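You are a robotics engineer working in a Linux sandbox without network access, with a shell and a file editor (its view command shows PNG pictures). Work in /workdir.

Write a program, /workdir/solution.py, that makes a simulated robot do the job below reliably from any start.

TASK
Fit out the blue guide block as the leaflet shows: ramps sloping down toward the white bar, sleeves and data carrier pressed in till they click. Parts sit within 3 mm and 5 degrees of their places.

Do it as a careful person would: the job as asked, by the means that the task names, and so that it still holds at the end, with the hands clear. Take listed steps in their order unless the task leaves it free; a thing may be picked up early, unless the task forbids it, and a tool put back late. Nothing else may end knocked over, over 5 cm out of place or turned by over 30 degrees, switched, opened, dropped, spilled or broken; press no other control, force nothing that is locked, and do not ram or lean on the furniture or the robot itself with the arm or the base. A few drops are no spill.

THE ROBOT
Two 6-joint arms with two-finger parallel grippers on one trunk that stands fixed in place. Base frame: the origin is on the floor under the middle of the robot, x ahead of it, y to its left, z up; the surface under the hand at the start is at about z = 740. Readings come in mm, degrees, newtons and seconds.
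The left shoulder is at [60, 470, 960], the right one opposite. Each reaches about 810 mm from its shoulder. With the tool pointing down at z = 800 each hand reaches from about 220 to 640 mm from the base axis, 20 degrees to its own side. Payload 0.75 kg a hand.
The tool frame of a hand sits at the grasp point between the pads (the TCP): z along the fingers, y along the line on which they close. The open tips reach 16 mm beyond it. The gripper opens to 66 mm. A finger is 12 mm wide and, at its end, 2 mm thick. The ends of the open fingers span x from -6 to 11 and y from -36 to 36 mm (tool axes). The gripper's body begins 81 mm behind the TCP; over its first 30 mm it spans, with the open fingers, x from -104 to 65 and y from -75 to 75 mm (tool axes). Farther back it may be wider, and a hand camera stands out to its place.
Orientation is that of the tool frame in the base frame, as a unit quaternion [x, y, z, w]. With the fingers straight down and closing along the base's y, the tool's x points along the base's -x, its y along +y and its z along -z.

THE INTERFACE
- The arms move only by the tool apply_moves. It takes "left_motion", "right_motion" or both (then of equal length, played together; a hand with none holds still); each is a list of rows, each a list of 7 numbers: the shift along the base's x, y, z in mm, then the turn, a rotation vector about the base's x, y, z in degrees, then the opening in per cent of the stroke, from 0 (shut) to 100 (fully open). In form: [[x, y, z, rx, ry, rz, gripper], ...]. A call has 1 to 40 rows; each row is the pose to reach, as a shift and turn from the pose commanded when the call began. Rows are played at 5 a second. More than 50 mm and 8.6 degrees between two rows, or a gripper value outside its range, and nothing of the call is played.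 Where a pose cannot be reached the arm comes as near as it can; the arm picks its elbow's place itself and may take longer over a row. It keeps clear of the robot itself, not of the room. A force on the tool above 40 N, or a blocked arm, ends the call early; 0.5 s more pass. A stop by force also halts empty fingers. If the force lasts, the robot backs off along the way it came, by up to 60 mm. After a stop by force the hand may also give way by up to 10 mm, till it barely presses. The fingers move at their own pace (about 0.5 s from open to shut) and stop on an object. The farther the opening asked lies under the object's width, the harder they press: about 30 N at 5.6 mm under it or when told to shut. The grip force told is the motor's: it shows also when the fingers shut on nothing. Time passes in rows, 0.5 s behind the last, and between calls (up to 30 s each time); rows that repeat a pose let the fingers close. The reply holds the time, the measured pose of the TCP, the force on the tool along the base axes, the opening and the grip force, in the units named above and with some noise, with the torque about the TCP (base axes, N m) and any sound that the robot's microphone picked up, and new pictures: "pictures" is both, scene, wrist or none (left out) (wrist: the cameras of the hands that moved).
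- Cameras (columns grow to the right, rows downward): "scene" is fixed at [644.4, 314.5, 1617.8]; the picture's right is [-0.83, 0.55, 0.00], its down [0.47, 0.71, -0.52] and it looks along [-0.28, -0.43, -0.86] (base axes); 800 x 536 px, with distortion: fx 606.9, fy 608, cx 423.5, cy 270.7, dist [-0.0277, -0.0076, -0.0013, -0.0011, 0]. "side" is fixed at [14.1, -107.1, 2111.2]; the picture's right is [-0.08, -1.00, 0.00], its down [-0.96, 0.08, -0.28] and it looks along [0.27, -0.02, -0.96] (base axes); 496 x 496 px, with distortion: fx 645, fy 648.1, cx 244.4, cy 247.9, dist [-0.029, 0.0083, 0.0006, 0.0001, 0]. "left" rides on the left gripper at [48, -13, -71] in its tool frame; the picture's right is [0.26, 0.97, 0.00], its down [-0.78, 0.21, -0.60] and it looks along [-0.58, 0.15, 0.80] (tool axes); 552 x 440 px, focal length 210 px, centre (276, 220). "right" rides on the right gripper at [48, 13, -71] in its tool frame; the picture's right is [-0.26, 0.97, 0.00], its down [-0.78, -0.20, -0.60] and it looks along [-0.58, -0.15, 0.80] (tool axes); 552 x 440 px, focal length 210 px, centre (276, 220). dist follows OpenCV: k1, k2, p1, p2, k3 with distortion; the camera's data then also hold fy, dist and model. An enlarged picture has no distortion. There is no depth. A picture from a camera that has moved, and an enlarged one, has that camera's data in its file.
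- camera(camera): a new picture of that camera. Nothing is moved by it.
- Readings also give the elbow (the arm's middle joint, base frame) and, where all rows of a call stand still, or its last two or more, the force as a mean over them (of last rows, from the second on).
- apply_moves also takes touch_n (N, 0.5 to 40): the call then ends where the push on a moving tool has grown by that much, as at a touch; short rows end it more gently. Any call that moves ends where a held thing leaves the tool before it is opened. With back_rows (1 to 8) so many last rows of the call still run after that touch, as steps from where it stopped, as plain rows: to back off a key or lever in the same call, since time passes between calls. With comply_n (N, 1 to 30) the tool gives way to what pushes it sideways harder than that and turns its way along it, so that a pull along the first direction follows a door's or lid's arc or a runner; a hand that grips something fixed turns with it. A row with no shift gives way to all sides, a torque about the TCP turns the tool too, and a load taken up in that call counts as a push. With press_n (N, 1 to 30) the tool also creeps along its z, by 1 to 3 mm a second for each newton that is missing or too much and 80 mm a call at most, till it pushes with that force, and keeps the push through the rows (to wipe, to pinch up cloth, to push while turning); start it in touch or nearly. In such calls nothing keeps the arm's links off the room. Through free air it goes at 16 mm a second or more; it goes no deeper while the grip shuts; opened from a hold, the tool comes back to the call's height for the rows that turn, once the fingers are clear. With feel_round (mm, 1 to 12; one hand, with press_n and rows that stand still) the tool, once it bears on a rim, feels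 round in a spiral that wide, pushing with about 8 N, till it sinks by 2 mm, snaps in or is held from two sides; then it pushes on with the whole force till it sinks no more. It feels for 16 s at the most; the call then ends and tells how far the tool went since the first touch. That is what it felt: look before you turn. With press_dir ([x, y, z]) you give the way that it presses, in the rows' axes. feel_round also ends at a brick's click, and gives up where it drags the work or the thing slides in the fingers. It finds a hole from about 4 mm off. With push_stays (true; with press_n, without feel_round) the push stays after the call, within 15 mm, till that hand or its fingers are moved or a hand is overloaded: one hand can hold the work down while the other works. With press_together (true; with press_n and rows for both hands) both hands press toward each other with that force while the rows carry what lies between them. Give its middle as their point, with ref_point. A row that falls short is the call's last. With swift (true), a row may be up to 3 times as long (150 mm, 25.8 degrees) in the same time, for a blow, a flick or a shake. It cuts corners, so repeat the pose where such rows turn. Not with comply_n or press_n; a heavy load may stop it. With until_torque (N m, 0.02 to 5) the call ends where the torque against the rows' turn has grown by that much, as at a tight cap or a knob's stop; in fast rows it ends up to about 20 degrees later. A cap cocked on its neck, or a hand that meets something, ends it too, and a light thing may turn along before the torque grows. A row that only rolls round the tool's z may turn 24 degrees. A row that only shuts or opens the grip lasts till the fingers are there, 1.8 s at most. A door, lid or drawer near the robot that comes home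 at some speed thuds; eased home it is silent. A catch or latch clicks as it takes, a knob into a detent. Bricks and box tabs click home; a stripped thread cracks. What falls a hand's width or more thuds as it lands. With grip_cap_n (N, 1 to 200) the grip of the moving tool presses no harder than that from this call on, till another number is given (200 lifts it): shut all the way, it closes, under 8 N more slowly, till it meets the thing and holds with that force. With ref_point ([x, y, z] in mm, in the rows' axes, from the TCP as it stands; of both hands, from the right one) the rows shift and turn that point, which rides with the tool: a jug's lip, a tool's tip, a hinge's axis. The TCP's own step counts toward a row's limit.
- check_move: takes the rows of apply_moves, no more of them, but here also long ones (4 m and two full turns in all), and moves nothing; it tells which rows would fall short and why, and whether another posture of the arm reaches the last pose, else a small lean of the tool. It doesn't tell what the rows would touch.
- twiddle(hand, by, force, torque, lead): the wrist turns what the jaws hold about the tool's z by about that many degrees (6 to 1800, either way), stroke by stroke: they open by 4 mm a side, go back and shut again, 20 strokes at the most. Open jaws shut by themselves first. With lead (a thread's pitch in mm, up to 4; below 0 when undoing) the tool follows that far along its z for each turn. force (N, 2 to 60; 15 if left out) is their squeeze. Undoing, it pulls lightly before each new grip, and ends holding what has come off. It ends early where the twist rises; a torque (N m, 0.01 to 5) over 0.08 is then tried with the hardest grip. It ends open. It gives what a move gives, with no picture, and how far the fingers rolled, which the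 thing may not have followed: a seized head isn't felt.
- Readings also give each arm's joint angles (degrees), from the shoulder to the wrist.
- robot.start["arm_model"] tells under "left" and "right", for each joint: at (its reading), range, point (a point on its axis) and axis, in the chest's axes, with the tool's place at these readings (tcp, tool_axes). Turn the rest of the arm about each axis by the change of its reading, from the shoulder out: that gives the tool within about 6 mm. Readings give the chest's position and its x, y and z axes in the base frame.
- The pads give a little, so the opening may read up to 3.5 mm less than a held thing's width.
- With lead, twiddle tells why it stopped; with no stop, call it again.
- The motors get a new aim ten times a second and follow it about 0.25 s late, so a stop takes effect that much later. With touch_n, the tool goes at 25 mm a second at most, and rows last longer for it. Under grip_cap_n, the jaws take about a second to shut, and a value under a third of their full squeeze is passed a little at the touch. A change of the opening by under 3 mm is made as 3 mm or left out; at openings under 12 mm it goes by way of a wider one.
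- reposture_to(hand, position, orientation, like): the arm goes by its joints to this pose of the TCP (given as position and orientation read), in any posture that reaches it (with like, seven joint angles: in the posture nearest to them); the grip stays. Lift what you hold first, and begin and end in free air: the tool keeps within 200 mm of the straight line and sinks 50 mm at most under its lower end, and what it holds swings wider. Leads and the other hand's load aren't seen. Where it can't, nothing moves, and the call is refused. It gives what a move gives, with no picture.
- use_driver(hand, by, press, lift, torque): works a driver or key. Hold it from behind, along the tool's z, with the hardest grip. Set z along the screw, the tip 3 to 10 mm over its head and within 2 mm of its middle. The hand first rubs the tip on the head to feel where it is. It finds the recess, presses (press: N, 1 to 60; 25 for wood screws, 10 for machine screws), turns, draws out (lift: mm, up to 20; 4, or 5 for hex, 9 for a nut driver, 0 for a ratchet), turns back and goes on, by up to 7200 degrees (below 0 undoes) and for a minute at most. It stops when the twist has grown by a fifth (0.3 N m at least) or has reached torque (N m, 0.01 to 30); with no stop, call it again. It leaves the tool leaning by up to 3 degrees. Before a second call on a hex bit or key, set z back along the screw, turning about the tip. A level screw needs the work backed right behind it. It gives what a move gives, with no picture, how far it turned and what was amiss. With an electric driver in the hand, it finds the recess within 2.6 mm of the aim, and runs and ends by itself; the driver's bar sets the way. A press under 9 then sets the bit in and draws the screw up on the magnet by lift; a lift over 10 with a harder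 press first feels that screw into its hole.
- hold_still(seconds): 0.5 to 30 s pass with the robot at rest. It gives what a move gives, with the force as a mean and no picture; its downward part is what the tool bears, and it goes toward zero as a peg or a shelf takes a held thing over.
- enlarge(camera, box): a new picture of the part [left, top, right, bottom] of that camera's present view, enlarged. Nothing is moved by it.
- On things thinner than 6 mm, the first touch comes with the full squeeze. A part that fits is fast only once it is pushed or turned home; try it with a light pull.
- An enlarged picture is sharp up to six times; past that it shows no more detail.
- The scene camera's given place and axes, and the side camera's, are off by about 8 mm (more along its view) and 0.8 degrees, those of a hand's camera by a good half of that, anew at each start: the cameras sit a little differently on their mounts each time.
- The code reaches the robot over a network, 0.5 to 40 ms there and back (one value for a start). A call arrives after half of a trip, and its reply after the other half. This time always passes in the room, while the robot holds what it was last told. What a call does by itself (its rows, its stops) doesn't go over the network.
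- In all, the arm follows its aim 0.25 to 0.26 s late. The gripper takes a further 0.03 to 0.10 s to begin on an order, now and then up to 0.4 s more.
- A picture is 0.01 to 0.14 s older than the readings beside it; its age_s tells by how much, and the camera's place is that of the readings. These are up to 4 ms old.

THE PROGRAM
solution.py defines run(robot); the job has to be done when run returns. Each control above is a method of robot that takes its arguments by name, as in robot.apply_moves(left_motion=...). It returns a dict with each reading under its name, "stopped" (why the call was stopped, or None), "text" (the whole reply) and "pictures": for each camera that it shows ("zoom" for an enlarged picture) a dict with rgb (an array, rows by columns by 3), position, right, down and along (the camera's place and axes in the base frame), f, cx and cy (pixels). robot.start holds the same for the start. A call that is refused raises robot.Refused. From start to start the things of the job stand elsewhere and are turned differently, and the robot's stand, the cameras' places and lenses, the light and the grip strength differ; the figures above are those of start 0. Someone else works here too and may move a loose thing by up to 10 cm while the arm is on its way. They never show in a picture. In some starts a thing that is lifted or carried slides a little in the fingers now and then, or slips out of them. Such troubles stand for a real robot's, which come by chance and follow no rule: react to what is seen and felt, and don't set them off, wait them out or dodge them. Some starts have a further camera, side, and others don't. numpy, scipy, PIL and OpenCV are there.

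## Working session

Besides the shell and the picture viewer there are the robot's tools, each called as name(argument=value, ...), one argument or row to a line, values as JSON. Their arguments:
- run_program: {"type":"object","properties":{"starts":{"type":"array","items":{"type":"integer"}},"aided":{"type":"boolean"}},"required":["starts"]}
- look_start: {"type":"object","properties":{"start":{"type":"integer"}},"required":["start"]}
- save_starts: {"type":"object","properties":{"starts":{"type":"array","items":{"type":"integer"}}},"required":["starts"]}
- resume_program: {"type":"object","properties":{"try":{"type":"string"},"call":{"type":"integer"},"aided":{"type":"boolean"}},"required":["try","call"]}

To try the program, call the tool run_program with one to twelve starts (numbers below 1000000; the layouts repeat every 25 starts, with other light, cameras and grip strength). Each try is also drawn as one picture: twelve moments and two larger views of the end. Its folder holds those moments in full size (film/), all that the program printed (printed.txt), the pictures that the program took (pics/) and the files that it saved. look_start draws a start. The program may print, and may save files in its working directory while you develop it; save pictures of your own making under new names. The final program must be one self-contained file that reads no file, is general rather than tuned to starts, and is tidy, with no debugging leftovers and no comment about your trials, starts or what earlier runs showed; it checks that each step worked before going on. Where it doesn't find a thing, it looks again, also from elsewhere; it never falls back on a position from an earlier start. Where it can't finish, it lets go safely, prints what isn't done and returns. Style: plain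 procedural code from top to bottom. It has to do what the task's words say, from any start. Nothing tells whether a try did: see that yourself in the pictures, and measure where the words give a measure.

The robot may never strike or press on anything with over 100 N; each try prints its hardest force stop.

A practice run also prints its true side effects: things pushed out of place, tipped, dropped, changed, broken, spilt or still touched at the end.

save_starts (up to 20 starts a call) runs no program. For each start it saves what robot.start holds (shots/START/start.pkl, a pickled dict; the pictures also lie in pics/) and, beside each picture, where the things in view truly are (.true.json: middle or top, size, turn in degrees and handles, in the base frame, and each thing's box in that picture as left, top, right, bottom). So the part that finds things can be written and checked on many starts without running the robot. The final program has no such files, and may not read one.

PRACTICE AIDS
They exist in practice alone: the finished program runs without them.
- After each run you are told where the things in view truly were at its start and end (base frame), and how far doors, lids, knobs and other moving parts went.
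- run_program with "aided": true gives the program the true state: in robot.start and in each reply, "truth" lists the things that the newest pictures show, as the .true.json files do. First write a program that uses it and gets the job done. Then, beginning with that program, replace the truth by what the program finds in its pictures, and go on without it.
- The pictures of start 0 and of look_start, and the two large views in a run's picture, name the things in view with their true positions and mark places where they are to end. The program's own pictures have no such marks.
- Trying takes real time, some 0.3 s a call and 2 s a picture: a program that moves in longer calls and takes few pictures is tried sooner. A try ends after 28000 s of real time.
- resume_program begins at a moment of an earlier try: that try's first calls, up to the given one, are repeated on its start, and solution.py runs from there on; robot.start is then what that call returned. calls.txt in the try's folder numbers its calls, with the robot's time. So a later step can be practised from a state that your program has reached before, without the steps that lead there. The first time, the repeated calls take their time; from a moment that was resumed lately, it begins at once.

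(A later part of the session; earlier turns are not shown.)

```bash
cd /workdir && sed -n 1130,1739p solution.py
```

```text
            found = search(view, SHAPES[kind], guesses, covers, 30, 1.5 if kind in ROUND else 3,
                           (3, 4, 4 if fallen else .5, 6))
            if convincing(view, kind, found) and is_news(view, kind, found["pose"]):
                candidates.append(dict(new_part(kind, found["pose"]), worth=worth(found) * (.85 if fallen else 1)))
    return max(candidates, key=lambda part: part["worth"], default=None)


def missing_kinds():
    kinds = [kind for kind, _ in STEPS]
    for part in SCENE["parts"]:
        kinds.remove(part["kind"])
    return sorted(set(kinds))


def over_block(points, margin=0.0):
    return (abs(carry(inverse(block_pose()), points)[..., :2]) < np.array([190, 83]) + margin).all(-1)


def viewpoint(place):
    """The hand and the tool pose that have the most room and look most steeply down on a place, or None."""
    choices = [(np.inf, None)]
    for hand, tilt in itertools.product(SIDE, (10, 25, 40, 55)):
        distance = (TRAVEL_Z + 25 - place[2]) / np.cos(np.radians(tilt))
        tools = np.array([pointing_at(hand, place, tilt, roll, distance) for roll in range(-150, 180, 50)])
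        sights = unit(place - (tools @ mount(hand, KNOWN["values"]))[:, :3, 3])
        costs = strain(hand, tools, FULL_OPENING, obstacles_but(), tilt) + 5 * sights[:, 2]
        choices.append((costs.min(), (hand, tools[costs.argmin()])))
    return min(choices, key=lambda choice: choice[0])[1]


def bear_out(robot, part):
    """Look at a supposed part from another side, and add it to the known ones if it is seen from there too."""
    kind, middle = part["kind"], middle_of(part["kind"], part["pose"])
    post = viewpoint(middle)
    if post:
        make_way(robot, post[0])
        travel(robot, *post)
        view = look_closer(robot, post[0], middle, 3)
        guesses = [pose(turn("z", angle), middle + rise * UP) @ shift(*-middle) @ part["pose"]
                   for angle in (0, -10, 10) for rise in (0, -5, 5)]
        found = search(view, SHAPES[kind], guesses, covers_in(view), 18, 1.5, (3, 4, 4, 6))
        if convincing(view, kind, found, expected=True):
            SCENE["parts"].append(new_part(kind, found["pose"]))
            return
    SCENE["disproved"].append(part["pose"])


def scan(robot, view):
    """Look closely at each unexplained site of a view, and add the missing parts that are found there.

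    When parts may lie anyhow and anywhere, much else looks like one, so the likeliest finds have to be borne out.
    """
    sites, closer, supposed = sites_in(view, TABLE_Z), None, []
    if SCENE["fallen"]:
        on_top = sites_in(view, BLOCK_Z)
        sites = np.vstack([sites, on_top[over_block(on_top)]])
    while len(sites) and missing_kinds():
        near = np.flatnonzero(in_picture(closer, sites + 15 * UP, 80)) if closer else []
        chosen = near[0] if len(near) else 0
        site, sites = sites[chosen], np.delete(sites, chosen, axis=0)
        if not len(near):
            distance = np.linalg.norm(site - view["eye"][:3, 3])
            closer = look_closer(robot, view["camera"], site + 15 * UP, np.clip(2.2 * distance / view["f"], 1.2, 3.5))
        part = identify(closer, site, missing_kinds())
        if part and SCENE["fallen"]:
            supposed.append(part)
        elif part:
            SCENE["parts"].append(part)
            sites = sites[~hidden(sites + 15 * UP, view["eye"][:3, 3], part_covers(view)[-1:], 5)]
    for part in sorted(supposed, key=lambda part: -part["worth"])[:6]:
        if part["kind"] in missing_kinds() and is_news(view, part["kind"], part["pose"]):
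            bear_out(robot, part)


def follow_block():
    for part in SCENE["parts"]:
        if part["seat"]:
            part["pose"] = seat_pose(part["kind"], part["seat"])


def lose(part):
    """Strike a part off as no longer known; it may have fallen over."""
    SCENE.update(parts=[other for other in SCENE["parts"] if other is not part], fallen=True)


# From where a hand looks at the block (distance, tilt, roll), and over the table (place, tilt, roll).
OVERLOOKS = ((190, 25, 0), (150, 15, 70), (110, 35, -60), (110, 15, -140), (130, 40, 20), (100, 15, 0))
SURVEY_SPOTS = (((470, 130), 25, 150), ((280, 130), 0, -60), ((480, 400), 20, -150), ((560, 280), 30, 150),
                ((300, 330), 0, 60), ((420, 560), 10, 100))


def overlook(robot, hand, distance, tilt, roll):
    """Look down on the block with a hand, and learn from it. Tells whether the block was seen."""
    tool = pointing_at(hand, block_pose()[:3, 3] + [-20, 60 * SIDE[hand], 0], tilt, roll * SIDE[hand], distance)
    travel(robot, hand, nearest_reached(hand, tool))
    view = look(robot, hand)
    return bool(see_block(view, part_covers(view)) or find_block(view))


def survey_views(robot):
    """Views of the table, one after the other: by the fixed cameras, then by the hands from several places."""
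    for camera in LENSES:
        if camera not in SIDE:
            for hand in SIDE:
                park(robot, hand)
            yield look(robot, camera)
    height = 960 + 30 * SCENE["vain searches"]
    for (x, y), tilt, roll in SURVEY_SPOTS:
        for hand, side in SIDE.items():
            make_way(robot, hand)
            tool = pointing_at(hand, np.array([x, y * side, height]), tilt, roll * side, 0)
            travel(robot, hand, nearest_reached(hand, tool))
            yield look(robot, hand)


def seek_block(robot):
    if not any(find_block(view) for view in survey_views(robot)):
        raise Setback("the block is not seen")


def seek_parts(robot):
    """Look over the table till no part is missing; in a second round for parts in any pose and place."""
    for _ in range(2):
        for view in survey_views(robot):
            see_block(view, part_covers(view))
            follow_block()
            scan(robot, view)
            if not missing_kinds():
                return
        SCENE.update(fallen=True, disproved=[])


def calibrate(robot, hand):
    """Learn the errors of an arm and of its camera from several views of the block."""
    make_way(robot, hand)
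    for _ in range(3):
        if sum(overlook(robot, hand, *setting) for setting in OVERLOOKS) >= 5:
            return
        forget(hand)
        seek_block(robot)
        make_way(robot, hand)
    raise Setback(f"the {hand} hand's camera does not make out the block")


def get_bearings(robot, first_views):
    """Find the block, calibrate both arms on it, and find the leaflet and the parts."""
    seek_block(robot)
    for hand in SIDE:
        calibrate(robot, hand)
    for view in itertools.chain(first_views, survey_views(robot)):
        see_block(view)
        found = find_leaflet(view)
        if found["share"] > .88 and found["count"] > 75:
            SCENE["leaflet"] = [found["pose"]]
            break
    seek_parts(robot)
    SCENE["block's home"] = block_pose()


# ---------------------------------------------------------------- handling the parts

JOINT_STIFFNESS = np.array([10.0, 3.5, 14.0, 3.0, 3.0, 3.0])  # N m per degree
MOST_PUSHED, SLIDING_RADIUS = 42.0, 150.0


def measure(view, part, guess, spreads):
    """A part's pose in a view, or None: near the guess, unless it fits clearly better farther off or reversed."""
    kind, covers = part["kind"], covers_in(view, part)
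    model = SHAPES[kind]
    best = fit_widely(view, model, guess, spreads[0], covers)
    for T, spread in [(guess, spreads[1])] + [(guess @ pose(turn("z", 180)), spreads[0])] * (kind == "ramp"):
        other = fit_widely(view, model, T, spread, covers)
        if worth(other) > 1.2 * worth(best):
            best = other
    if kind == "flat" and SCENE["fallen"]:
        same, overturned = (fit(view, model, T, level_spread(T, .3, .3, .3, .3), covers, 2)
                            for T in (best["pose"], best["pose"] @ pose(turn("x", 180), height_of(kind) * UP)))
        if overturned["share"] > 1.07 * same["share"]:
            best = overturned
    return best["pose"] if convincing(view, kind, best, expected=True) else None


def check_block(robot, hand):
    """The block's pose as a hand sees it from where it is.

    If the view does not bear the block out, it is sought anew; only right after that is such a view passed over.
    """
    view, confirmed = look(robot, hand), SCENE["confirmed"]
    KNOWN["doubt"][:3, :3] += np.diag([1, 1, .1])
    shown = len(visible_edges(view, BLOCK, block_pose(), part_covers(view))[0])
    found = see_block(view, part_covers(view), 18) if shown > 24 else None
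    SCENE["confirmed"] = False
    follow_block()
    if found is None and shown > 24 and not confirmed:
        find_block_again(robot, hand)
        raise Setback("the block was not made out where it had been")
    return found["pose"] if found else block_pose()


def find_block_again(robot, hand):
    if not overlook(robot, hand, *OVERLOOKS[0]):
        seek_block(robot)
    SCENE["confirmed"] = True
    follow_block()


def take(robot, part):
    """Look at a part from close by, grip it as its route says, and lift it."""
    kind, route = part["kind"], part["route"]
    hand, tool, width = route["hand"], route["tool"], route["width"]
    opening = width + SPARE_OPENING + route["skew"] / 2
    sunk = carry(part["pose"], SHAPES[kind]["corners"])[:, 2].max() - carry(tool, TIP)[2] + 3
    lookout = tool @ shift(0, 0, (sunk + 22) / tool[2, 2])
    if clearances(lookout[None], opening, obstacles_but(part)).min() < 8:
        lookout = raised(tool, sunk + 22)
    make_way(robot, hand)
    travel(robot, hand, lookout)
    set_grip(robot, hand, FULL_OPENING)
    check_block(robot, hand)
    come_down(robot, hand, aim_for(hand, lookout))
    view = look_closer(robot, hand, middle_of(kind, part["pose"]), 2)
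    seen = measure(view, part, part["pose"], [level_spread(part["pose"], 3, 1.5, .5, 3),
                                              level_spread(part["pose"], 6, 5, 5, 6)])
    if seen is None:
        lose(part)
        SCENE["disproved"].append(part["pose"])
        SCENE["shunned"].append((hand, tool))
        raise Setback(f"the {kind} is not where it was")
    moved, tool = gap(part["pose"], seen), seen @ inverse(part["pose"]) @ tool
    part["pose"] = seen
    if np.linalg.norm(moved[:3]) > 12 or np.linalg.norm(moved[3:]) > 10 or joint_margin(joints_for(hand, tool)) < 1:
        raise Setback(f"the {kind} lies otherwise than it seemed")
    set_grip(robot, hand, opening)
    line_up(robot, hand, raised(tool, sunk + 4), PINCH, 1.2)
    if not gets_down(robot, hand, tool, PINCH):
        SCENE["shunned"].append((hand, tool))
        raise Setback(f"the fingers do not get down to the {kind}")
    set_grip(robot, hand, 0)
    if not width - 4.5 < ARM[hand]["opening"] < width + 1.5 + route["skew"] / 4:
        SCENE["shunned"].append((hand, tool))
        raise Setback(f"the fingers have missed the {kind}")
    part["held"] = nudge(gap(tool_now(hand), tool) * [1, 0, 1, 0, 1, 0]) @ inverse(route["grip"])
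    ARM[hand]["holds"] = part
    SCENE["clicked"].discard(SCENE["place"])
    lift(robot, hand)


def measure_in_hand(robot, hand, part):
    """See how a part sits between the fingers; it slides along the pads and swivels between them most easily."""
    kind, guess, pinch = part["kind"], tool_now(hand) @ part["held"], tool_now(hand) @ shift(*PINCH)
    view = look_closer(robot, hand, middle_of(kind, guess), 2)
    seen = measure(view, part, guess, [spread_about(guess, pinch, [1, .6, 1, .4, .7, .4]),
                                       spread_about(guess, pinch, [4, 1, 4, 4, 10, 5])])
    if seen is not None:
        part.update(pose=seen, held=inverse(tool_now(hand)) @ seen)
    return seen is not None


def let_go(robot, hand):
    ARM[hand]["holds"] = None
    set_grip(robot, hand, ARM[hand]["opening"] + SPARE_OPENING + 1)
    lift(robot, hand)


def lay_back(robot, hand, part):
    """Let a held part go just over the place from which it was taken."""
    SCENE["shunned"].append((hand, part["route"]["tool"]))
    approach(robot, hand, raised(part["route"]["tool"], 6))
    lose(part)
    let_go(robot, hand)


def enter(robot, hand, tool, foot):
    """Lower a part into its hole as far as this tool pose. If it stands on the rim, circle till it drops."""
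    above = sink(robot, hand, tool, foot)
    deep = ARM[hand]["aim"]
    eased, middle = raised(deep, above - 1), shift(*carry(deep, foot))
    for radius in (1.5, 2.5, 4):
        if above < 3.3:
            break
        swings = [nudge([radius * np.cos(a), radius * np.sin(a), 0, 0, 0, radius / 2.5 * np.sin(1.5 * a)])
                  for a in np.linspace(0, 4 * np.pi, 14)]
        play(robot, hand, [middle @ swing @ inverse(middle) @ eased for swing in swings] + [eased, raised(deep, 2)])
        above = -miss_of(hand, tool, foot)[2]
    return above < 3.3


def put(robot, hand, part):
    """Carry a held part to the best stop of its route and let it go there.

    A seat that does not take it is tried a little to each side; after that the part is set down for a new grip.
    """
    kind, trials = part["kind"], [(0, 0), (0, 0), (0, .9), (0, -.9), (.9, 0), (-.9, 0)]
    for _ in range(12):
        stop, local = choose_stop(hand, part)
        if stop is None:
            break
        depth = -carry(local, SHAPES[kind]["corners"])[:, 2].min()
        hover = raised(block_pose() @ local @ inverse(part["held"]), depth + 22)
        aside = shift(*-12 * hover[:2, 0], 0) @ hover
        approach(robot, hand, aside if np.isfinite(strain(hand, aside[None], 30, obstacles_but(part))[0]) else hover)
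        if not measure_in_hand(robot, hand, part):
            break
        target = check_block(robot, hand) @ shift(*trials[0], 0) @ local
        tool, foot = target @ inverse(part["held"]), part["held"][:3, 3]
        change = gap(hover, raised(tool, depth + 22))
        if (np.linalg.norm(change[:3]) > 10 or np.linalg.norm(change[3:]) > 5
                or joint_margin(joints_for(hand, raised(tool, depth + 22))) < 0):
            continue
        line_up(robot, hand, raised(tool, depth + 4), foot, 2 if stop else .5)
        if (stop or enter(robot, hand, raised(tool, depth - 7), foot)) and gets_down(robot, hand, tool, foot):
            part["pose"] = target
            let_go(robot, hand)
            return
        trials.pop(0)
        if not trials:
            SCENE["shunned"].append((hand, tool))
            part["route"]["onward"][0], trials = np.inf, [(0, 0)]
    lay_back(robot, hand, part)
    raise Setback(f"the {kind} cannot be put in as it is held")


def lies_in(part, place):
    """Whether a part stands in the hole at this place, the right way round, if perhaps not all the way down."""
    off = inverse(seat_pose(part["kind"], place)) @ part["pose"]
    return (np.linalg.norm(off[:2, 3]) < 3 and off[2, 3] < SEAT_DEPTH[part["kind"]] - 3 and off[2, 2] > .99
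            and (part["kind"] in ROUND or (abs(off[0, 0]) if part["kind"] == "flat" else off[0, 0]) > .99))


def check_seat(robot, part, place):
    """Look at a part in the hole at this place. Gives how high it stands over its seat."""
    kind, hand = part["kind"], SCENE["hand"]
    top = carry(seat_pose(kind, place), height_of(kind) * UP)
    if np.linalg.norm(tool_now(hand)[:3, 3] - top) > 110:
        hand = min(SIDE, key=lambda hand: np.linalg.norm(top - shoulder(hand)))
        make_way(robot, hand)
        travel(robot, hand, nearest_reached(hand, pointing_at(hand, top, 20, 0, 70)))
    set_grip(robot, hand, FULL_OPENING)
    seat = check_block(robot, hand) @ shift(*place, -SEAT_DEPTH[kind])
    seen = measure(look_closer(robot, hand, top, 3), part, seat,
                   [level_spread(seat, .5, 1.5, 1, 1), level_spread(seat, 1, 6, 4, 2)])
    if seen is None:
        lose(part)
        raise Setback(f"the {kind} is not seen in its place")
    part["pose"] = block_pose() @ shift(*place, -SEAT_DEPTH[kind]) @ inverse(seat) @ seen
    if not lies_in(part, place):
        raise Setback(f"the {kind} does not stand right in its place")
    return gap(seat, seen)[2]


def has_clicked():
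    return SCENE["place"] in SCENE["clicked"]


def push(robot, hand, point, forces):
    """Push straight down with a point of the tool, harder and harder till it clicks, and ease off again.

    Each soft joint is aimed as far ahead as it will bend under its share of the force.
    """
    q, place = aimed_joints(hand), carry(tool_now(hand), point)
    levers = slopes(lambda joints: carry(chain(hand, joints)[0], point), ARM[hand]["joints"])[2]
    bending = -np.degrees(levers) / 1000 / JOINT_STIFFNESS
    for before, force in zip([0] + forces, forces):
        play(robot, hand, [chain(hand, q + bending * f)[0] for f in np.linspace(before, force, 5)[1:]])
        drift = carry(tool_now(hand), point) - place
        if has_clicked() or np.linalg.norm(drift[:2]) > 5 or np.linalg.norm(ARM[hand]["force"]) > 34:
            break
    play(robot, hand, [chain(hand, q + bending * f)[0] for f in np.linspace(force, -6, 7)[1:]])


def fingertip_poses(place, opening, obstacles):
    """For either hand and many leans, tool poses that put the lowest edge of the fingertips at a place."""
    choices = []
    for hand in SIDE:
        outward = heading(place - shoulder(hand))
        for tilt, roll in ([(0, roll) for roll in range(-150, 180, 30)]
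                           + [(tilt, roll) for tilt in range(5, 55, 5) for roll in (0, 180)]):
            R = facing(outward, tilt, roll)
            point = TIP + [-5.1 * np.sign(R[2, 0].round(3)), 0, 0]
            tool = pose(R, place - R @ point)
            cost = strain(hand, raised(tool, 1.5)[None], opening, obstacles)[0]
            if np.isfinite(cost):
                swing = abs(joints_for(hand, tool) - ARM[hand]["joints"]).sum()
                choices.append((cost + swing / 300, hand, tool, point))
    return choices


def press(robot, part):
    """Set the fingertips on a part's top and push it down."""
    kind = part["kind"]
    top = carry(part["pose"], (6 * (kind == "ramp"), 0, height_of(kind)))
    opening = 14 if kind in ROUND else 6
    choices = fingertip_poses(top, opening, obstacles_but(part))
    if not choices:
        raise Setback(f"no hand gets at the top of the {kind}")
    _, hand, tool, point = min(choices, key=lambda choice: choice[0])
    make_way(robot, hand)
    travel(robot, hand, raised(tool, 15))
    set_grip(robot, hand, opening)
    come_down(robot, hand, aim_for(hand, raised(tool, 15)))
    line_up(robot, hand, raised(tool, 4), point, 1)
    sink(robot, hand, tool, point)
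    push(robot, hand, point, [14, 20, 24, 28, 31, 34] if kind in ROUND else [6, 12])
    lift(robot, hand)


def finish(robot, part, place):
    """See that a part in its hole sits home, and press it if not: a sleeve or the carrier has to click."""
    for presses in range(4):
        if presses:
            press(robot, part)
        height = 0 if presses and has_clicked() else check_seat(robot, part, place)
        if part["kind"] in ROUND:
            allowed = 4 if has_clicked() else 1 if presses == 3 else -np.inf
        else:
            allowed = 1.6 + .4 * presses
        if height < allowed:
            part.update(seat=place, pose=seat_pose(part["kind"], place))
            return
    raise Setback(f"the {part['kind']} does not go home")


def shoved(block, way, lever, distance):
    """The block's x, y and turn after a push across it by some distance, lever mm from its middle."""
    slide = distance / (1 + (lever / SLIDING_RADIUS) ** 2)
    spin = np.degrees(slide * lever / SLIDING_RADIUS ** 2) * np.cross(block[:3, 0], way)[2]
    return np.r_[block[:2, 3] + slide * way[:2], heading(block[:3, 0]) + spin]


def crowding(part):
    """How hard the block, where it is taken to be, makes it to pick up a part and the other loose ones."""
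    corners = rectangle(0, 0, 190, 83)
    strayed = np.linalg.norm(carry(block_pose(), corners) - carry(SCENE["block's home"], corners), axis=1).max()
    loose = [other for other in SCENE["parts"] if not over_block(middle_of(other["kind"], other["pose"]))]
    outlines = [carry(other["pose"], PART_BULK[other["kind"]]) for other in loose]
    outlines += [carry(T, surface_points(LEAFLET_BULK, 30)) for T in SCENE["leaflet"]]
    if strayed > MOST_PUSHED or any(over_block(outline, 12).any() for outline in outlines):
        return np.inf
    return sum(min(pick_strains(other, (0,))[0].min(), 40) * (1 if other is part else .1) for other in loose
               if other is part or over_block(other["pose"][:3, 3], 150))


def plan_shove(part):
    """The push on one of the block's long sides that helps most: its way, its length and the fingertips' pose."""
    block, values, best = block_pose(), KNOWN["values"][:3].copy(), (min(part["route"]["pick"], 40) - 3, None)
    for side, lever in itertools.product((1, -1), (0, -120, 120)):
        way = side * block[:3, 1]
        for offset in range(90, 135, 3):
            choices = fingertip_poses(carry(block, (lever, -side * offset, -13)), 4, obstacles_but())
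            if choices and min(choice[0] for choice in choices) < 6:
                break
        for distance in (12, 20, 28, 36) if choices else ():
            KNOWN["values"][:3] = outcome = shoved(block, way, lever, distance)
            pusher = min(choices, key=lambda choice: choice[0])
            cost = crowding(part) + distance / 40 + abs(lever) / 120 + pusher[0] / 5
            if cost < best[0]:
                best = cost, (way, distance, outcome, *pusher[1:])
        KNOWN["values"][:3] = values
    return best[1]


def make_room(robot, part):
    """Where the block leaves no room for a hand at a part, slide it a little. Tells whether that was tried."""
    shove = plan_shove(part)
    if shove is None:
        return False
    way, distance, outcome, hand, tool, point = shove
    free = next(d for d in range(60) if clearances((shift(*d * way) @ tool)[None], 4, obstacles_but()).min() < -2)
    make_way(robot, hand)
    travel(robot, hand, tool)
    set_grip(robot, hand, 4)
    come_down(robot, hand, aim_for(hand, raised(tool, 25)))
    line_up(robot, hand, raised(tool, 18), point, 2)
    if not gets_down(robot, hand, tool, point):
        SCENE["shunned"].append((hand, tool))
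        raise Setback("the fingers do not get down beside the block")
    forget("block", outcome)
    for _ in range(4):
        short = free + distance + miss_of(hand, tool, point) @ way
        if short > 2:
            play(robot, hand, straight(ARM[hand]["aim"], shift(*short * way) @ ARM[hand]["aim"], 5))
    play(robot, hand, straight(ARM[hand]["aim"], shift(*-18 * way) @ ARM[hand]["aim"], 5))
    follow_block()
    find_block_again(robot, hand)
    return True


# ---------------------------------------------------------------- the job


def recover(robot):
    """After a setback: notice a part that has slipped out, and bring the hands up into free air."""
    for hand, arm in ARM.items():
        part = arm["holds"]
        if part:
            note(robot.hold_still(seconds=1))
        if part and arm["opening"] < part["route"]["width"] - 6:
            arm["holds"] = None
            lose(part)
        if arm["holds"] is None and arm["grip"] == 0:
            let_go(robot, hand)
        lift(robot, hand)
        if arm["adrift"]:
            anchor_aim(robot, hand)


def look_again(robot, kind, place):
    """Look for the missing parts: round the working hand, in the hole being filled, then all over the table."""
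    set_grip(robot, SCENE["hand"], FULL_OPENING)
    scan(robot, look(robot, SCENE["hand"]))
    if kind in missing_kinds() and SCENE["fallen"]:
        SCENE["parts"].append(new_part(kind, seat_pose(kind, place)))
        try:
            check_seat(robot, SCENE["parts"][-1], place)
        except Setback:
            scan(robot, look(robot, SCENE["hand"]))
    if missing_kinds():
        seek_parts(robot)


def advance(robot, kind, place):
    """Do the next thing toward having a part of this kind at this place."""
    for hand, arm in ARM.items():
        if arm["holds"]:
            return put(robot, hand, arm["holds"])
    if kind in missing_kinds():
        look_again(robot, kind, place)
    loose = [part for part in SCENE["parts"] if part["kind"] == kind and not part["seat"]]
    if not loose:
        SCENE["vain searches"] += 1
        raise Setback(f"no {kind} is seen")
    for part in loose:
        if lies_in(part, place):
            return finish(robot, part, place)
    for part in loose:
        part["route"] = plan_route(part, raised(seat_pose(kind, place), SEAT_DEPTH[kind] - RELEASE_DEPTH[kind]))
    part = min(loose, key=lambda part: part["route"]["cost"] - 20 * over_block(part["pose"][:3, 3]))
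    if part["route"]["pick"] > 8 and make_room(robot, part):
        return
    if not np.isfinite(part["route"]["cost"]):
        lose(part)
        raise Setback(f"no hand gets at the {kind}")
    take(robot, part)


def is_done(place):
    return any(part["seat"] == place for part in SCENE["parts"])


def attempt(robot, action, *details):
    """Carry out an action, after recovering from the last setback. Tells whether it went without a new one."""
    try:
        if SCENE["shaken"]:
            recover(robot)
        action(robot, *details)
        SCENE["shaken"] = False
    except (Setback, robot.Refused, ValueError) as setback:
        print(f"Setback: {setback}")
        SCENE["shaken"] = True
    return not SCENE["shaken"]


def insist(robot, action, *details):
    return any(attempt(robot, action, *details) for _ in range(3))


def work_through(robot):
    """Take the steps in their order, each till it is seen to have worked. Tells whether all of them did."""
    for kind, place in STEPS:
        SCENE.update({"place": place, "vain searches": 0})
        actions, setbacks = 0, 0
        while not is_done(place):
            if actions > 40 or setbacks > 9 or SCENE["vain searches"] > 2:
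                return False
            actions += 1
            setbacks += not attempt(robot, advance, kind, place)
    return True


def inspect(robot):
    """With the hands parked, look at every part once more; one that is not seen in its place counts as not done."""
    for hand in SIDE:
        park(robot, hand)
    view = look(robot, "scene")
    see_block(view, part_covers(view))
    follow_block()
    for part in SCENE["parts"]:
        T = part["pose"]
        view = look_closer(robot, "scene", middle_of(part["kind"], T), 6)
        seen = measure(view, part, T, [level_spread(T, 1.2, 1, .5, 1), level_spread(T, 3, 3, 3, 3)])
        if seen is None or np.linalg.norm(gap(T, seen)[:3]) > 4:
            part["seat"] = None


def withdraw(robot, hand):
    """Put back what a hand still holds, and park it."""
    if ARM[hand]["holds"]:
        lay_back(robot, hand, ARM[hand]["holds"])
    park(robot, hand)


def run(robot):
    first_views = take_over(robot)
    if insist(robot, get_bearings, first_views) and work_through(robot):
        insist(robot, inspect)
        work_through(robot)
    for hand in SIDE:
        insist(robot, withdraw, hand)
    undone = [f"{kind} at {place}" for kind, place in STEPS if not is_done(place)]
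    print("Not done: " + ", ".join(undone) if undone else "The guide block is fitted out.")
```

run_program(
  starts=[7000,7101,7202,7303,7404,7505],
)

```text
start 7000: the program ran to its end; ended at 633 s after 387 calls; force stops 0; side effects: none; picture: runs/026_start7000/film.png
truly, at the start (base frame, mm): guide block middle [405.0, -115.0, 782.0], turned -93.0 degrees; ramp shoe middle [424.0, 139.0, 759.0], turned 102.0 degrees; ramp shoe middle [491.0, 181.0, 759.0], turned -93.0 degrees; flat shoe middle [538.0, -98.0, 759.0], turned 3.0 degrees; flat shoe middle [348.0, 136.0, 759.0], turned 35.0 degrees; bolt sleeve middle [555.0, -237.0, 753.0], turned 68.0 degrees; bolt sleeve middle [534.0, -183.0, 753.0], turned 58.0 degrees; bolt sleeve middle [508.0, -536.0, 753.0], turned 171.0 degrees; bolt sleeve middle [428.0, -534.0, 753.0], turned 131.0 degrees; data carrier middle [570.0, -420.0, 751.0], turned 78.0 degrees; leaflet middle [733.0, -206.0, 873.0], turned -96.0 degrees
truly, at the end (base frame, mm): guide block middle [405.0, -115.0, 782.0], turned -93.0 degrees; ramp shoe middle [440.0, -39.0, 824.0], turned -93.0 degrees; ramp shoe middle [377.0, -36.0, 824.0], turned -93.0 degrees; flat shoe middle [370.0, -192.0, 824.0], turned -93.0 degrees; flat shoe middle [434.0, -195.0, 824.0], turned -93.0 degrees; bolt sleeve middle [330.0, -272.0, 821.0], turned 81.0 degrees; bolt sleeve middle [465.0, -278.0, 821.0], turned 36.0 degrees; bolt sleeve middle [480.0, 41.0, 821.0], turned -160.0 degrees; bolt sleeve middle [344.0, 47.0, 821.0], turned 146.0 degrees; data carrier middle [405.0, -115.0, 824.0], turned 117.0 degrees; green hose plug middle [280.0, 605.0, 747.0], turned 90.0 degrees
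The guide block is fitted out.

start 7101: the program ran to its end; ended at 569 s after 359 calls; force stops 0; side effects: none; picture: runs/026_start7101/film.png
truly, at the start (base frame, mm): guide block middle [369.0, -116.0, 782.0], turned -86.0 degrees; ramp shoe middle [626.0, 171.0, 759.0], turned 44.0 degrees; ramp shoe middle [449.0, 175.0, 759.0], turned -83.0 degrees; flat shoe middle [457.0, 306.0, 759.0], turned -73.0 degrees; flat shoe middle [382.0, 134.0, 759.0], turned 30.0 degrees; bolt sleeve middle [438.0, -446.0, 761.0], turned 64.0 degrees; bolt sleeve middle [335.0, -380.0, 753.0], turned -176.0 degrees; bolt sleeve middle [604.0, -515.0, 753.0], turned -11.0 degrees; bolt sleeve middle [527.0, -300.0, 753.0], turned -144.0 degrees; data carrier middle [543.0, -528.0, 751.0], turned -3.0 degrees; leaflet middle [708.0, -109.0, 873.0], turned -104.0 degrees
truly, at the end (base frame, mm): guide block middle [369.0, -116.0, 782.0], turned -86.0 degrees; ramp shoe middle [396.0, -36.0, 824.0], turned -86.0 degrees; ramp shoe middle [332.0, -40.0, 824.0], turned -86.0 degrees; flat shoe middle [342.0, -196.0, 824.0], turned -87.0 degrees; flat shoe middle [406.0, -192.0, 824.0], turned -86.0 degrees; bolt sleeve middle [427.0, 48.0, 821.0], turned 90.0 degrees; bolt sleeve middle [447.0, -271.0, 821.0], turned -152.0 degrees; bolt sleeve middle [312.0, -280.0, 821.0], turned 30.0 degrees; bolt sleeve middle [291.0, 40.0, 821.0], turned -101.0 degrees; data carrier middle [369.0, -116.0, 824.0], turned 48.0 degrees; red hose plug middle [325.0, 605.0, 747.0], turned 90.0 degrees; yellow hose plug middle [370.0, 605.0, 747.0], turned 90.0 degrees
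The guide block is fitted out.

start 7202: the program ran to its end; ended at 708 s after 428 calls; force stops 0; side effects: none; picture: runs/026_start7202/film.png
truly, at the start (base frame, mm): guide block middle [478.0, -102.0, 782.0], turned -89.0 degrees; ramp shoe middle [579.0, 141.0, 759.0], turned -9.0 degrees; ramp shoe middle [401.0, 217.0, 759.0], turned -57.0 degrees; flat shoe middle [564.0, 272.0, 759.0], turned -42.0 degrees; flat shoe middle [502.0, 333.0, 759.0], turned 156.0 degrees; bolt sleeve middle [659.0, -336.0, 753.0], turned 65.0 degrees; bolt sleeve middle [587.0, -370.0, 753.0], turned 177.0 degrees; bolt sleeve middle [366.0, -336.0, 753.0], turned -148.0 degrees; bolt sleeve middle [566.0, -468.0, 753.0], turned 99.0 degrees; data carrier middle [303.0, -322.0, 751.0], turned -18.0 degrees
truly, at the end (base frame, mm): guide block middle [478.0, -102.0, 782.0], turned -89.0 degrees; ramp shoe middle [509.0, -24.0, 824.0], turned -89.0 degrees; ramp shoe middle [445.0, -24.0, 824.0], turned -89.0 degrees; flat shoe middle [511.0, -180.0, 824.0], turned -89.0 degrees; flat shoe middle [447.0, -180.0, 824.0], turned 91.0 degrees; bolt sleeve middle [548.0, -261.0, 821.0], turned 64.0 degrees; bolt sleeve middle [408.0, 58.0, 821.0], turned -136.0 degrees; bolt sleeve middle [412.0, -262.0, 821.0], turned -138.0 degrees; bolt sleeve middle [544.0, 59.0, 821.0], turned 156.0 degrees; data carrier middle [478.0, -102.0, 824.0], turned -5.0 degrees; blue hose plug middle [285.0, 655.0, 747.0], turned 90.0 degrees; green hose plug middle [330.0, 655.0, 747.0], turned 90.0 degrees; red hose plug middle [375.0, 655.0, 747.0], turned 90.0 degrees; yellow hose plug middle [420.0, 655.0, 747.0], turned 90.0 degrees
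The guide block is fitted out.

start 7303: the program ran to its end; ended at 733 s after 437 calls; force stops 0; side effects: none; picture: runs/026_start7303/film.png
truly, at the start (base frame, mm): guide block middle [440.0, -58.0, 782.0], turned -90.0 degrees; ramp shoe middle [495.0, 399.0, 759.0], turned -59.0 degrees; ramp shoe middle [541.0, 242.0, 759.0], turned -63.0 degrees; flat shoe middle [471.0, 227.0, 759.0], turned -157.0 degrees; flat shoe middle [531.0, 295.0, 759.0], turned -5.0 degrees; bolt sleeve middle [559.0, -127.0, 753.0], turned 15.0 degrees; bolt sleeve middle [447.0, -436.0, 753.0], turned 53.0 degrees; bolt sleeve middle [609.0, -255.0, 753.0], turned -152.0 degrees; bolt sleeve middle [369.0, -371.0, 753.0], turned 109.0 degrees; data carrier middle [309.0, -325.0, 751.0], turned 39.0 degrees; leaflet middle [763.0, -151.0, 873.0], turned -83.0 degrees
truly, at the end (base frame, mm): guide block middle [424.0, -63.0, 782.0], turned -92.0 degrees; ramp shoe middle [394.0, 16.0, 824.0], turned -92.0 degrees; ramp shoe middle [458.0, 14.0, 824.0], turned -92.0 degrees; flat shoe middle [390.0, -140.0, 824.0], turned 88.0 degrees; flat shoe middle [454.0, -142.0, 824.0], turned 88.0 degrees; bolt sleeve middle [487.0, -225.0, 821.0], turned 134.0 degrees; bolt sleeve middle [496.0, 95.0, 821.0], turned 122.0 degrees; bolt sleeve middle [360.0, 99.0, 821.0], turned -145.0 degrees; bolt sleeve middle [351.0, -221.0, 821.0], turned 140.0 degrees; data carrier middle [424.0, -63.0, 824.0], turned 57.0 degrees; blue hose plug middle [285.0, 655.0, 747.0], turned 90.0 degrees; green hose plug middle [330.0, 655.0, 747.0], turned 90.0 degrees; red hose plug middle [375.0, 655.0, 747.0], turned 90.0 degrees; yellow hose plug middle [420.0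, 655.0, 747.0], turned 90.0 degrees
Setback: the sleeve is not where it was
The guide block is fitted out.

start 7404: the program ran to its end; ended at 591 s after 374 calls; force stops 0; side effects: none; picture: runs/026_start7404/film.png
truly, at the start (base frame, mm): guide block middle [376.0, -104.0, 782.0], turned -82.0 degrees; ramp shoe middle [332.0, 281.0, 759.0], turned -10.0 degrees; ramp shoe middle [443.0, 153.0, 759.0], turned -97.0 degrees; flat shoe middle [549.0, 204.0, 759.0], turned -95.0 degrees; flat shoe middle [556.0, 111.0, 759.0], turned -137.0 degrees; bolt sleeve middle [325.0, -363.0, 753.0], turned 88.0 degrees; bolt sleeve middle [519.0, -466.0, 753.0], turned 157.0 degrees; bolt sleeve middle [329.0, -409.0, 753.0], turned -166.0 degrees; bolt sleeve middle [535.0, -262.0, 753.0], turned -2.0 degrees; data carrier middle [544.0, -128.0, 751.0], turned 10.0 degrees; leaflet middle [692.0, -195.0, 873.0], turned -92.0 degrees
truly, at the end (base frame, mm): guide block middle [376.0, -104.0, 782.0], turned -82.0 degrees; ramp shoe middle [396.0, -23.0, 824.0], turned -82.0 degrees; ramp shoe middle [333.0, -32.0, 824.0], turned -82.0 degrees; flat shoe middle [355.0, -186.0, 824.0], turned -82.0 degrees; flat shoe middle [419.0, -177.0, 824.0], turned -82.0 degrees; bolt sleeve middle [332.0, -273.0, 821.0], turned 97.0 degrees; bolt sleeve middle [285.0, 44.0, 821.0], turned 142.0 degrees; bolt sleeve middle [420.0, 64.0, 821.0], turned 173.0 degrees; bolt sleeve middle [466.0, -253.0, 821.0], turned -3.0 degrees; data carrier middle [376.0, -104.0, 824.0], turned 23.0 degrees; green hose plug middle [280.0, 605.0, 747.0], turned 90.0 degrees; red hose plug middle [325.0, 605.0, 747.0], turned 90.0 degrees; blue hose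 plug middle [235.0, 605.0, 747.0], turned 90.0 degrees; yellow hose plug middle [370.0, 605.0, 747.0], turned 90.0 degrees
The guide block is fitted out.

start 7505: the program ran to its end; ended at 626 s after 381 calls; force stops 0; side effects: none; picture: runs/026_start7505/film.png
truly, at the start (base frame, mm): guide block middle [435.0, -97.0, 782.0], turned -72.0 degrees; ramp shoe middle [335.0, 420.0, 759.0], turned 46.0 degrees; ramp shoe middle [435.0, 246.0, 759.0], turned -98.0 degrees; flat shoe middle [431.0, 167.0, 759.0], turned 119.0 degrees; flat shoe middle [386.0, 254.0, 759.0], turned -75.0 degrees; bolt sleeve middle [696.0, -367.0, 753.0], turned -176.0 degrees; bolt sleeve middle [607.0, -381.0, 753.0], turned -24.0 degrees; bolt sleeve middle [394.0, -402.0, 753.0], turned 29.0 degrees; bolt sleeve middle [330.0, -354.0, 753.0], turned 156.0 degrees; data carrier middle [536.0, -493.0, 751.0], turned 43.0 degrees
truly, at the end (base frame, mm): guide block middle [435.0, -97.0, 782.0], turned -72.0 degrees; ramp shoe middle [441.0, -13.0, 824.0], turned -72.0 degrees; ramp shoe middle [380.0, -33.0, 824.0], turned -72.0 degrees; flat shoe middle [428.0, -181.0, 824.0], turned 108.0 degrees; flat shoe middle [489.0, -162.0, 824.0], turned -72.0 degrees; bolt sleeve middle [549.0, -228.0, 821.0], turned -148.0 degrees; bolt sleeve middle [420.0, -270.0, 821.0], turned -3.0 degrees; bolt sleeve middle [321.0, 34.0, 821.0], turned 28.0 degrees; bolt sleeve middle [450.0, 76.0, 821.0], turned -87.0 degrees; data carrier middle [435.0, -97.0, 824.0], turned 92.0 degrees; blue hose plug middle [285.0, 655.0, 747.0], turned 90.0 degrees; green hose plug middle [330.0, 655.0, 747.0], turned 90.0 degrees; red hose plug middle [375.0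, 655.0, 747.0], turned 90.0 degrees; yellow hose plug middle [420.0, 655.0, 747.0], turned 90.0 degrees
The guide block is fitted out.
```

View /workdir/runs/026_start7303/film.png

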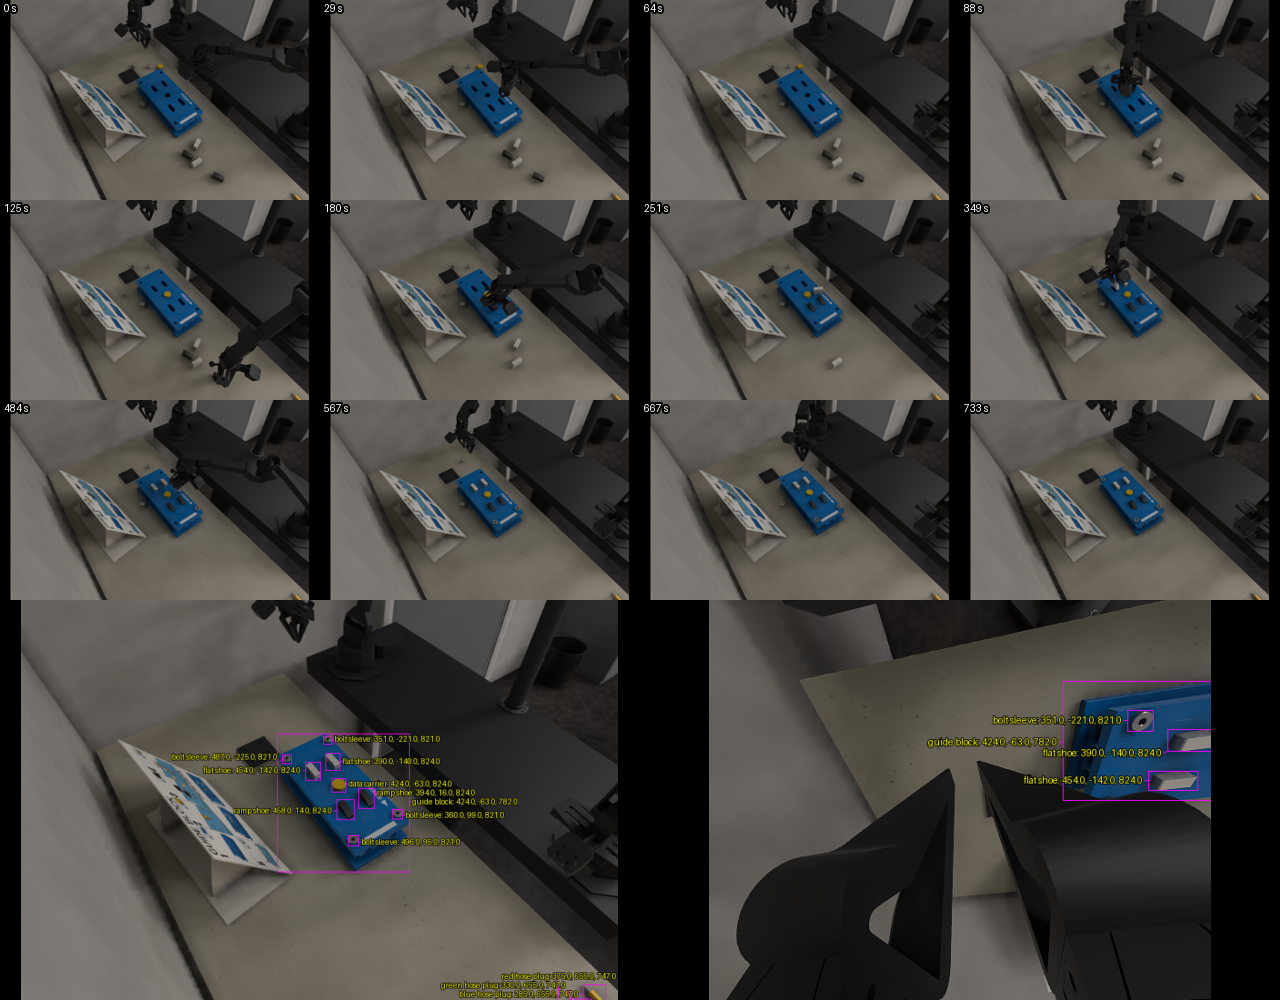

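```bash
cd /workdir; ls runs/026_start7303; cat runs/026_start7303/printed.txt; du -sh runs; df -h . | tail -1; cp solution.py old/final_v2.py
```

```text
calls.txt
film
film.png
pics
printed.txt
solution.py
Setback: the sleeve is not where it was
The guide block is fitted out.
4.6G	runs
/dev/vda        252G  6.2G   76G   8% /
```

run_program(
  starts=[7606,7707,7808,7909,8010,8111],
)

```text
start 7606: the program ran to its end; ended at 736 s after 442 calls; force stops 0; side effects: none; picture: runs/027_start7606/film.png
truly, at the start (base frame, mm): guide block middle [495.0, -99.0, 782.0], turned -102.0 degrees; ramp shoe middle [332.0, 146.0, 759.0], turned 88.0 degrees; ramp shoe middle [574.0, 152.0, 759.0], turned -44.0 degrees; flat shoe middle [658.0, 101.0, 759.0], turned -151.0 degrees; flat shoe middle [309.0, 206.0, 759.0], turned 10.0 degrees; bolt sleeve middle [468.0, -553.0, 753.0], turned -51.0 degrees; bolt sleeve middle [548.0, -465.0, 753.0], turned 19.0 degrees; bolt sleeve middle [336.0, -293.0, 753.0], turned 11.0 degrees; bolt sleeve middle [603.0, -441.0, 753.0], turned -27.0 degrees; data carrier middle [630.0, -356.0, 751.0], turned -32.0 degrees
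truly, at the end (base frame, mm): guide block middle [495.0, -99.0, 782.0], turned -102.0 degrees; ramp shoe middle [480.0, -16.0, 824.0], turned -101.0 degrees; ramp shoe middle [542.0, -29.0, 824.0], turned -101.0 degrees; flat shoe middle [511.0, -182.0, 824.0], turned -101.0 degrees; flat shoe middle [449.0, -169.0, 824.0], turned 79.0 degrees; bolt sleeve middle [594.0, 44.0, 821.0], turned 33.0 degrees; bolt sleeve middle [461.0, 71.0, 821.0], turned 15.0 degrees; bolt sleeve middle [397.0, -242.0, 821.0], turned 20.0 degrees; bolt sleeve middle [530.0, -269.0, 821.0], turned -8.0 degrees; data carrier middle [495.0, -99.0, 824.0], turned -3.0 degrees; green hose plug middle [330.0, 655.0, 747.0], turned 90.0 degrees; red hose plug middle [375.0, 655.0, 747.0], turned 90.0 degrees; yellow hose plug middle [420.0, 655.0, 747.0], turned 90.0 degrees
The guide block is fitted out.

start 7707: the program ran to its end; ended at 707 s after 430 calls; force stops 0; side effects: none; picture: runs/027_start7707/film.png
truly, at the start (base frame, mm): guide block middle [441.0, -56.0, 782.0], turned -91.0 degrees; ramp shoe middle [359.0, 263.0, 759.0], turned -116.0 degrees; ramp shoe middle [525.0, 238.0, 759.0], turned -82.0 degrees; flat shoe middle [542.0, 325.0, 759.0], turned -41.0 degrees; flat shoe middle [356.0, 326.0, 759.0], turned -18.0 degrees; bolt sleeve middle [639.0, -365.0, 753.0], turned 178.0 degrees; bolt sleeve middle [641.0, -304.0, 753.0], turned -136.0 degrees; bolt sleeve middle [276.0, -188.0, 753.0], turned -112.0 degrees; bolt sleeve middle [622.0, -224.0, 753.0], turned -166.0 degrees; data carrier middle [289.0, -362.0, 751.0], turned -166.0 degrees
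truly, at the end (base frame, mm): guide block middle [441.0, -56.0, 782.0], turned -91.0 degrees; ramp shoe middle [410.0, 23.0, 824.0], turned -91.0 degrees; ramp shoe middle [473.0, 22.0, 824.0], turned -91.0 degrees; flat shoe middle [408.0, -133.0, 824.0], turned 89.0 degrees; flat shoe middle [472.0, -134.0, 824.0], turned 89.0 degrees; bolt sleeve middle [374.0, 105.0, 821.0], turned -148.0 degrees; bolt sleeve middle [371.0, -215.0, 821.0], turned -116.0 degrees; bolt sleeve middle [510.0, 104.0, 821.0], turned -88.0 degrees; bolt sleeve middle [507.0, -216.0, 821.0], turned -157.0 degrees; data carrier middle [441.0, -56.0, 824.0], turned -148.0 degrees; blue hose plug middle [285.0, 655.0, 747.0], turned 90.0 degrees; green hose plug middle [330.0, 655.0, 747.0], turned 90.0 degrees; red hose plug middle [375.0, 655.0, 747.0], turned 90.0 degrees; yellow hose plug middle [420.0, 655.0, 747.0], turned 90.0 degrees
The guide block is fitted out.

start 7808: the program ran to its end; ended at 674 s after 417 calls; force stops 0; side effects: none; picture: runs/027_start7808/film.png
truly, at the start (base frame, mm): guide block middle [409.0, -100.0, 782.0], turned -74.0 degrees; ramp shoe middle [598.0, 115.0, 759.0], turned 49.0 degrees; ramp shoe middle [492.0, 156.0, 759.0], turned -75.0 degrees; flat shoe middle [294.0, 310.0, 759.0], turned -179.0 degrees; flat shoe middle [376.0, 247.0, 759.0], turned -139.0 degrees; bolt sleeve middle [594.0, 50.0, 753.0], turned 164.0 degrees; bolt sleeve middle [404.0, -509.0, 753.0], turned -109.0 degrees; bolt sleeve middle [412.0, -357.0, 753.0], turned -101.0 degrees; bolt sleeve middle [576.0, -303.0, 753.0], turned -90.0 degrees; data carrier middle [622.0, -419.0, 751.0], turned -127.0 degrees
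truly, at the end (base frame, mm): guide block middle [409.0, -100.0, 782.0], turned -74.0 degrees; ramp shoe middle [419.0, -17.0, 824.0], turned -74.0 degrees; ramp shoe middle [357.0, -34.0, 824.0], turned -74.0 degrees; flat shoe middle [461.0, -167.0, 824.0], turned 106.0 degrees; flat shoe middle [400.0, -184.0, 824.0], turned 106.0 degrees; bolt sleeve middle [518.0, -236.0, 821.0], turned 91.0 degrees; bolt sleeve middle [431.0, 72.0, 821.0], turned -102.0 degrees; bolt sleeve middle [300.0, 35.0, 821.0], turned -56.0 degrees; bolt sleeve middle [387.0, -273.0, 821.0], turned -77.0 degrees; data carrier middle [409.0, -100.0, 824.0], turned -91.0 degrees
The guide block is fitted out.

start 7909: the program ran to its end; ended at 751 s after 455 calls; force stops 0; side effects: none; picture: runs/027_start7909/film.png
truly, at the start (base frame, mm): guide block middle [415.0, -79.0, 782.0], turned -71.0 degrees; ramp shoe middle [337.0, 272.0, 759.0], turned 115.0 degrees; ramp shoe middle [582.0, 232.0, 759.0], turned -110.0 degrees; flat shoe middle [698.0, 240.0, 759.0], turned -117.0 degrees; flat shoe middle [407.0, 258.0, 759.0], turned -155.0 degrees; bolt sleeve middle [423.0, -347.0, 753.0], turned 61.0 degrees; bolt sleeve middle [427.0, -478.0, 753.0], turned -25.0 degrees; bolt sleeve middle [734.0, -280.0, 753.0], turned -2.0 degrees; bolt sleeve middle [325.0, -363.0, 753.0], turned 157.0 degrees; data carrier middle [615.0, -85.0, 751.0], turned -45.0 degrees
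truly, at the end (base frame, mm): guide block middle [415.0, -79.0, 782.0], turned -71.0 degrees; ramp shoe middle [359.0, -16.0, 824.0], turned -71.0 degrees; ramp shoe middle [420.0, 5.0, 824.0], turned -71.0 degrees; flat shoe middle [470.0, -142.0, 824.0], turned 109.0 degrees; flat shoe middle [410.0, -163.0, 824.0], turned 109.0 degrees; bolt sleeve middle [427.0, 94.0, 821.0], turned 57.0 degrees; bolt sleeve middle [299.0, 50.0, 821.0], turned -26.0 degrees; bolt sleeve middle [531.0, -209.0, 821.0], turned 107.0 degrees; bolt sleeve middle [402.0, -252.0, 821.0], turned 167.0 degrees; data carrier middle [415.0, -79.0, 824.0], turned 23.0 degrees; blue hose plug middle [285.0, 655.0, 747.0], turned 90.0 degrees; red hose plug middle [375.0, 655.0, 747.0], turned 90.0 degrees
The guide block is fitted out.

start 8010: the program ran to its end; ended at 670 s after 404 calls; force stops 0; side effects: none; picture: runs/027_start8010/film.png
truly, at the start (base frame, mm): guide block middle [410.0, -73.0, 782.0], turned 113.0 degrees; ramp shoe middle [500.0, 265.0, 759.0], turned 70.0 degrees; ramp shoe middle [427.0, 208.0, 759.0], turned -78.0 degrees; flat shoe middle [642.0, 87.0, 759.0], turned -165.0 degrees; flat shoe middle [347.0, 228.0, 759.0], turned 159.0 degrees; bolt sleeve middle [287.0, -447.0, 753.0], turned 151.0 degrees; bolt sleeve middle [284.0, -322.0, 753.0], turned 39.0 degrees; bolt sleeve middle [448.0, -370.0, 761.0], turned 70.0 degrees; bolt sleeve middle [336.0, -355.0, 753.0], turned 28.0 degrees; data carrier middle [547.0, -421.0, 751.0], turned 166.0 degrees; leaflet middle [715.0, -187.0, 873.0], turned -80.0 degrees
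truly, at the end (base frame, mm): guide block middle [410.0, -73.0, 782.0], turned 113.0 degrees; ramp shoe middle [470.0, -132.0, 824.0], turned 113.0 degrees; ramp shoe middle [411.0, -157.0, 824.0], turned 113.0 degrees; flat shoe middle [350.0, -14.0, 824.0], turned 113.0 degrees; flat shoe middle [409.0, 11.0, 824.0], turned 113.0 degrees; bolt sleeve middle [285.0, 48.0, 821.0], turned 166.0 degrees; bolt sleeve middle [409.0, -247.0, 821.0], turned 51.0 degrees; bolt sleeve middle [411.0, 101.0, 821.0], turned 67.0 degrees; bolt sleeve middle [535.0, -194.0, 821.0], turned 41.0 degrees; data carrier middle [410.0, -73.0, 824.0], turned -154.0 degrees
Setback: the sleeve is not where it was
The guide block is fitted out.

start 8111: the program ran to its end; ended at 733 s after 443 calls; force stops 0; side effects: none; picture: runs/027_start8111/film.png
truly, at the start (base frame, mm): guide block middle [410.0, -120.0, 782.0], turned -90.0 degrees; ramp shoe middle [395.0, 118.0, 759.0], turned -85.0 degrees; ramp shoe middle [418.0, 185.0, 759.0], turned -58.0 degrees; flat shoe middle [547.0, 35.0, 759.0], turned 41.0 degrees; flat shoe middle [307.0, 127.0, 759.0], turned -162.0 degrees; bolt sleeve middle [536.0, -327.0, 753.0], turned 91.0 degrees; bolt sleeve middle [285.0, -278.0, 753.0], turned -23.0 degrees; bolt sleeve middle [230.0, -74.0, 753.0], turned -65.0 degrees; bolt sleeve middle [512.0, -560.0, 753.0], turned 109.0 degrees; data carrier middle [534.0, -382.0, 751.0], turned -158.0 degrees; leaflet middle [720.0, -101.0, 873.0], turned -89.0 degrees
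truly, at the end (base frame, mm): guide block middle [388.0, -127.0, 782.0], turned -86.0 degrees; ramp shoe middle [351.0, -52.0, 824.0], turned -86.0 degrees; ramp shoe middle [415.0, -47.0, 824.0], turned -86.0 degrees; flat shoe middle [427.0, -202.0, 824.0], turned 94.0 degrees; flat shoe middle [363.0, -207.0, 824.0], turned -86.0 degrees; bolt sleeve middle [468.0, -281.0, 821.0], turned -87.0 degrees; bolt sleeve middle [333.0, -292.0, 821.0], turned -29.0 degrees; bolt sleeve middle [444.0, 38.0, 821.0], turned -41.0 degrees; bolt sleeve middle [309.0, 27.0, 821.0], turned 173.0 degrees; data carrier middle [388.0, -127.0, 824.0], turned -122.0 degrees; green hose plug middle [280.0, 605.0, 747.0], turned 90.0 degrees; red hose plug middle [325.0, 605.0, 747.0], turned 90.0 degrees; blue hose plug middle [235.0, 605.0, 747.0], turned 90.0 degrees; yellow hose plug middle [370.0, 605.0, 747.0], turned 90.0 degrees
Setback: the sleeve is not where it was
The guide block is fitted out.
```

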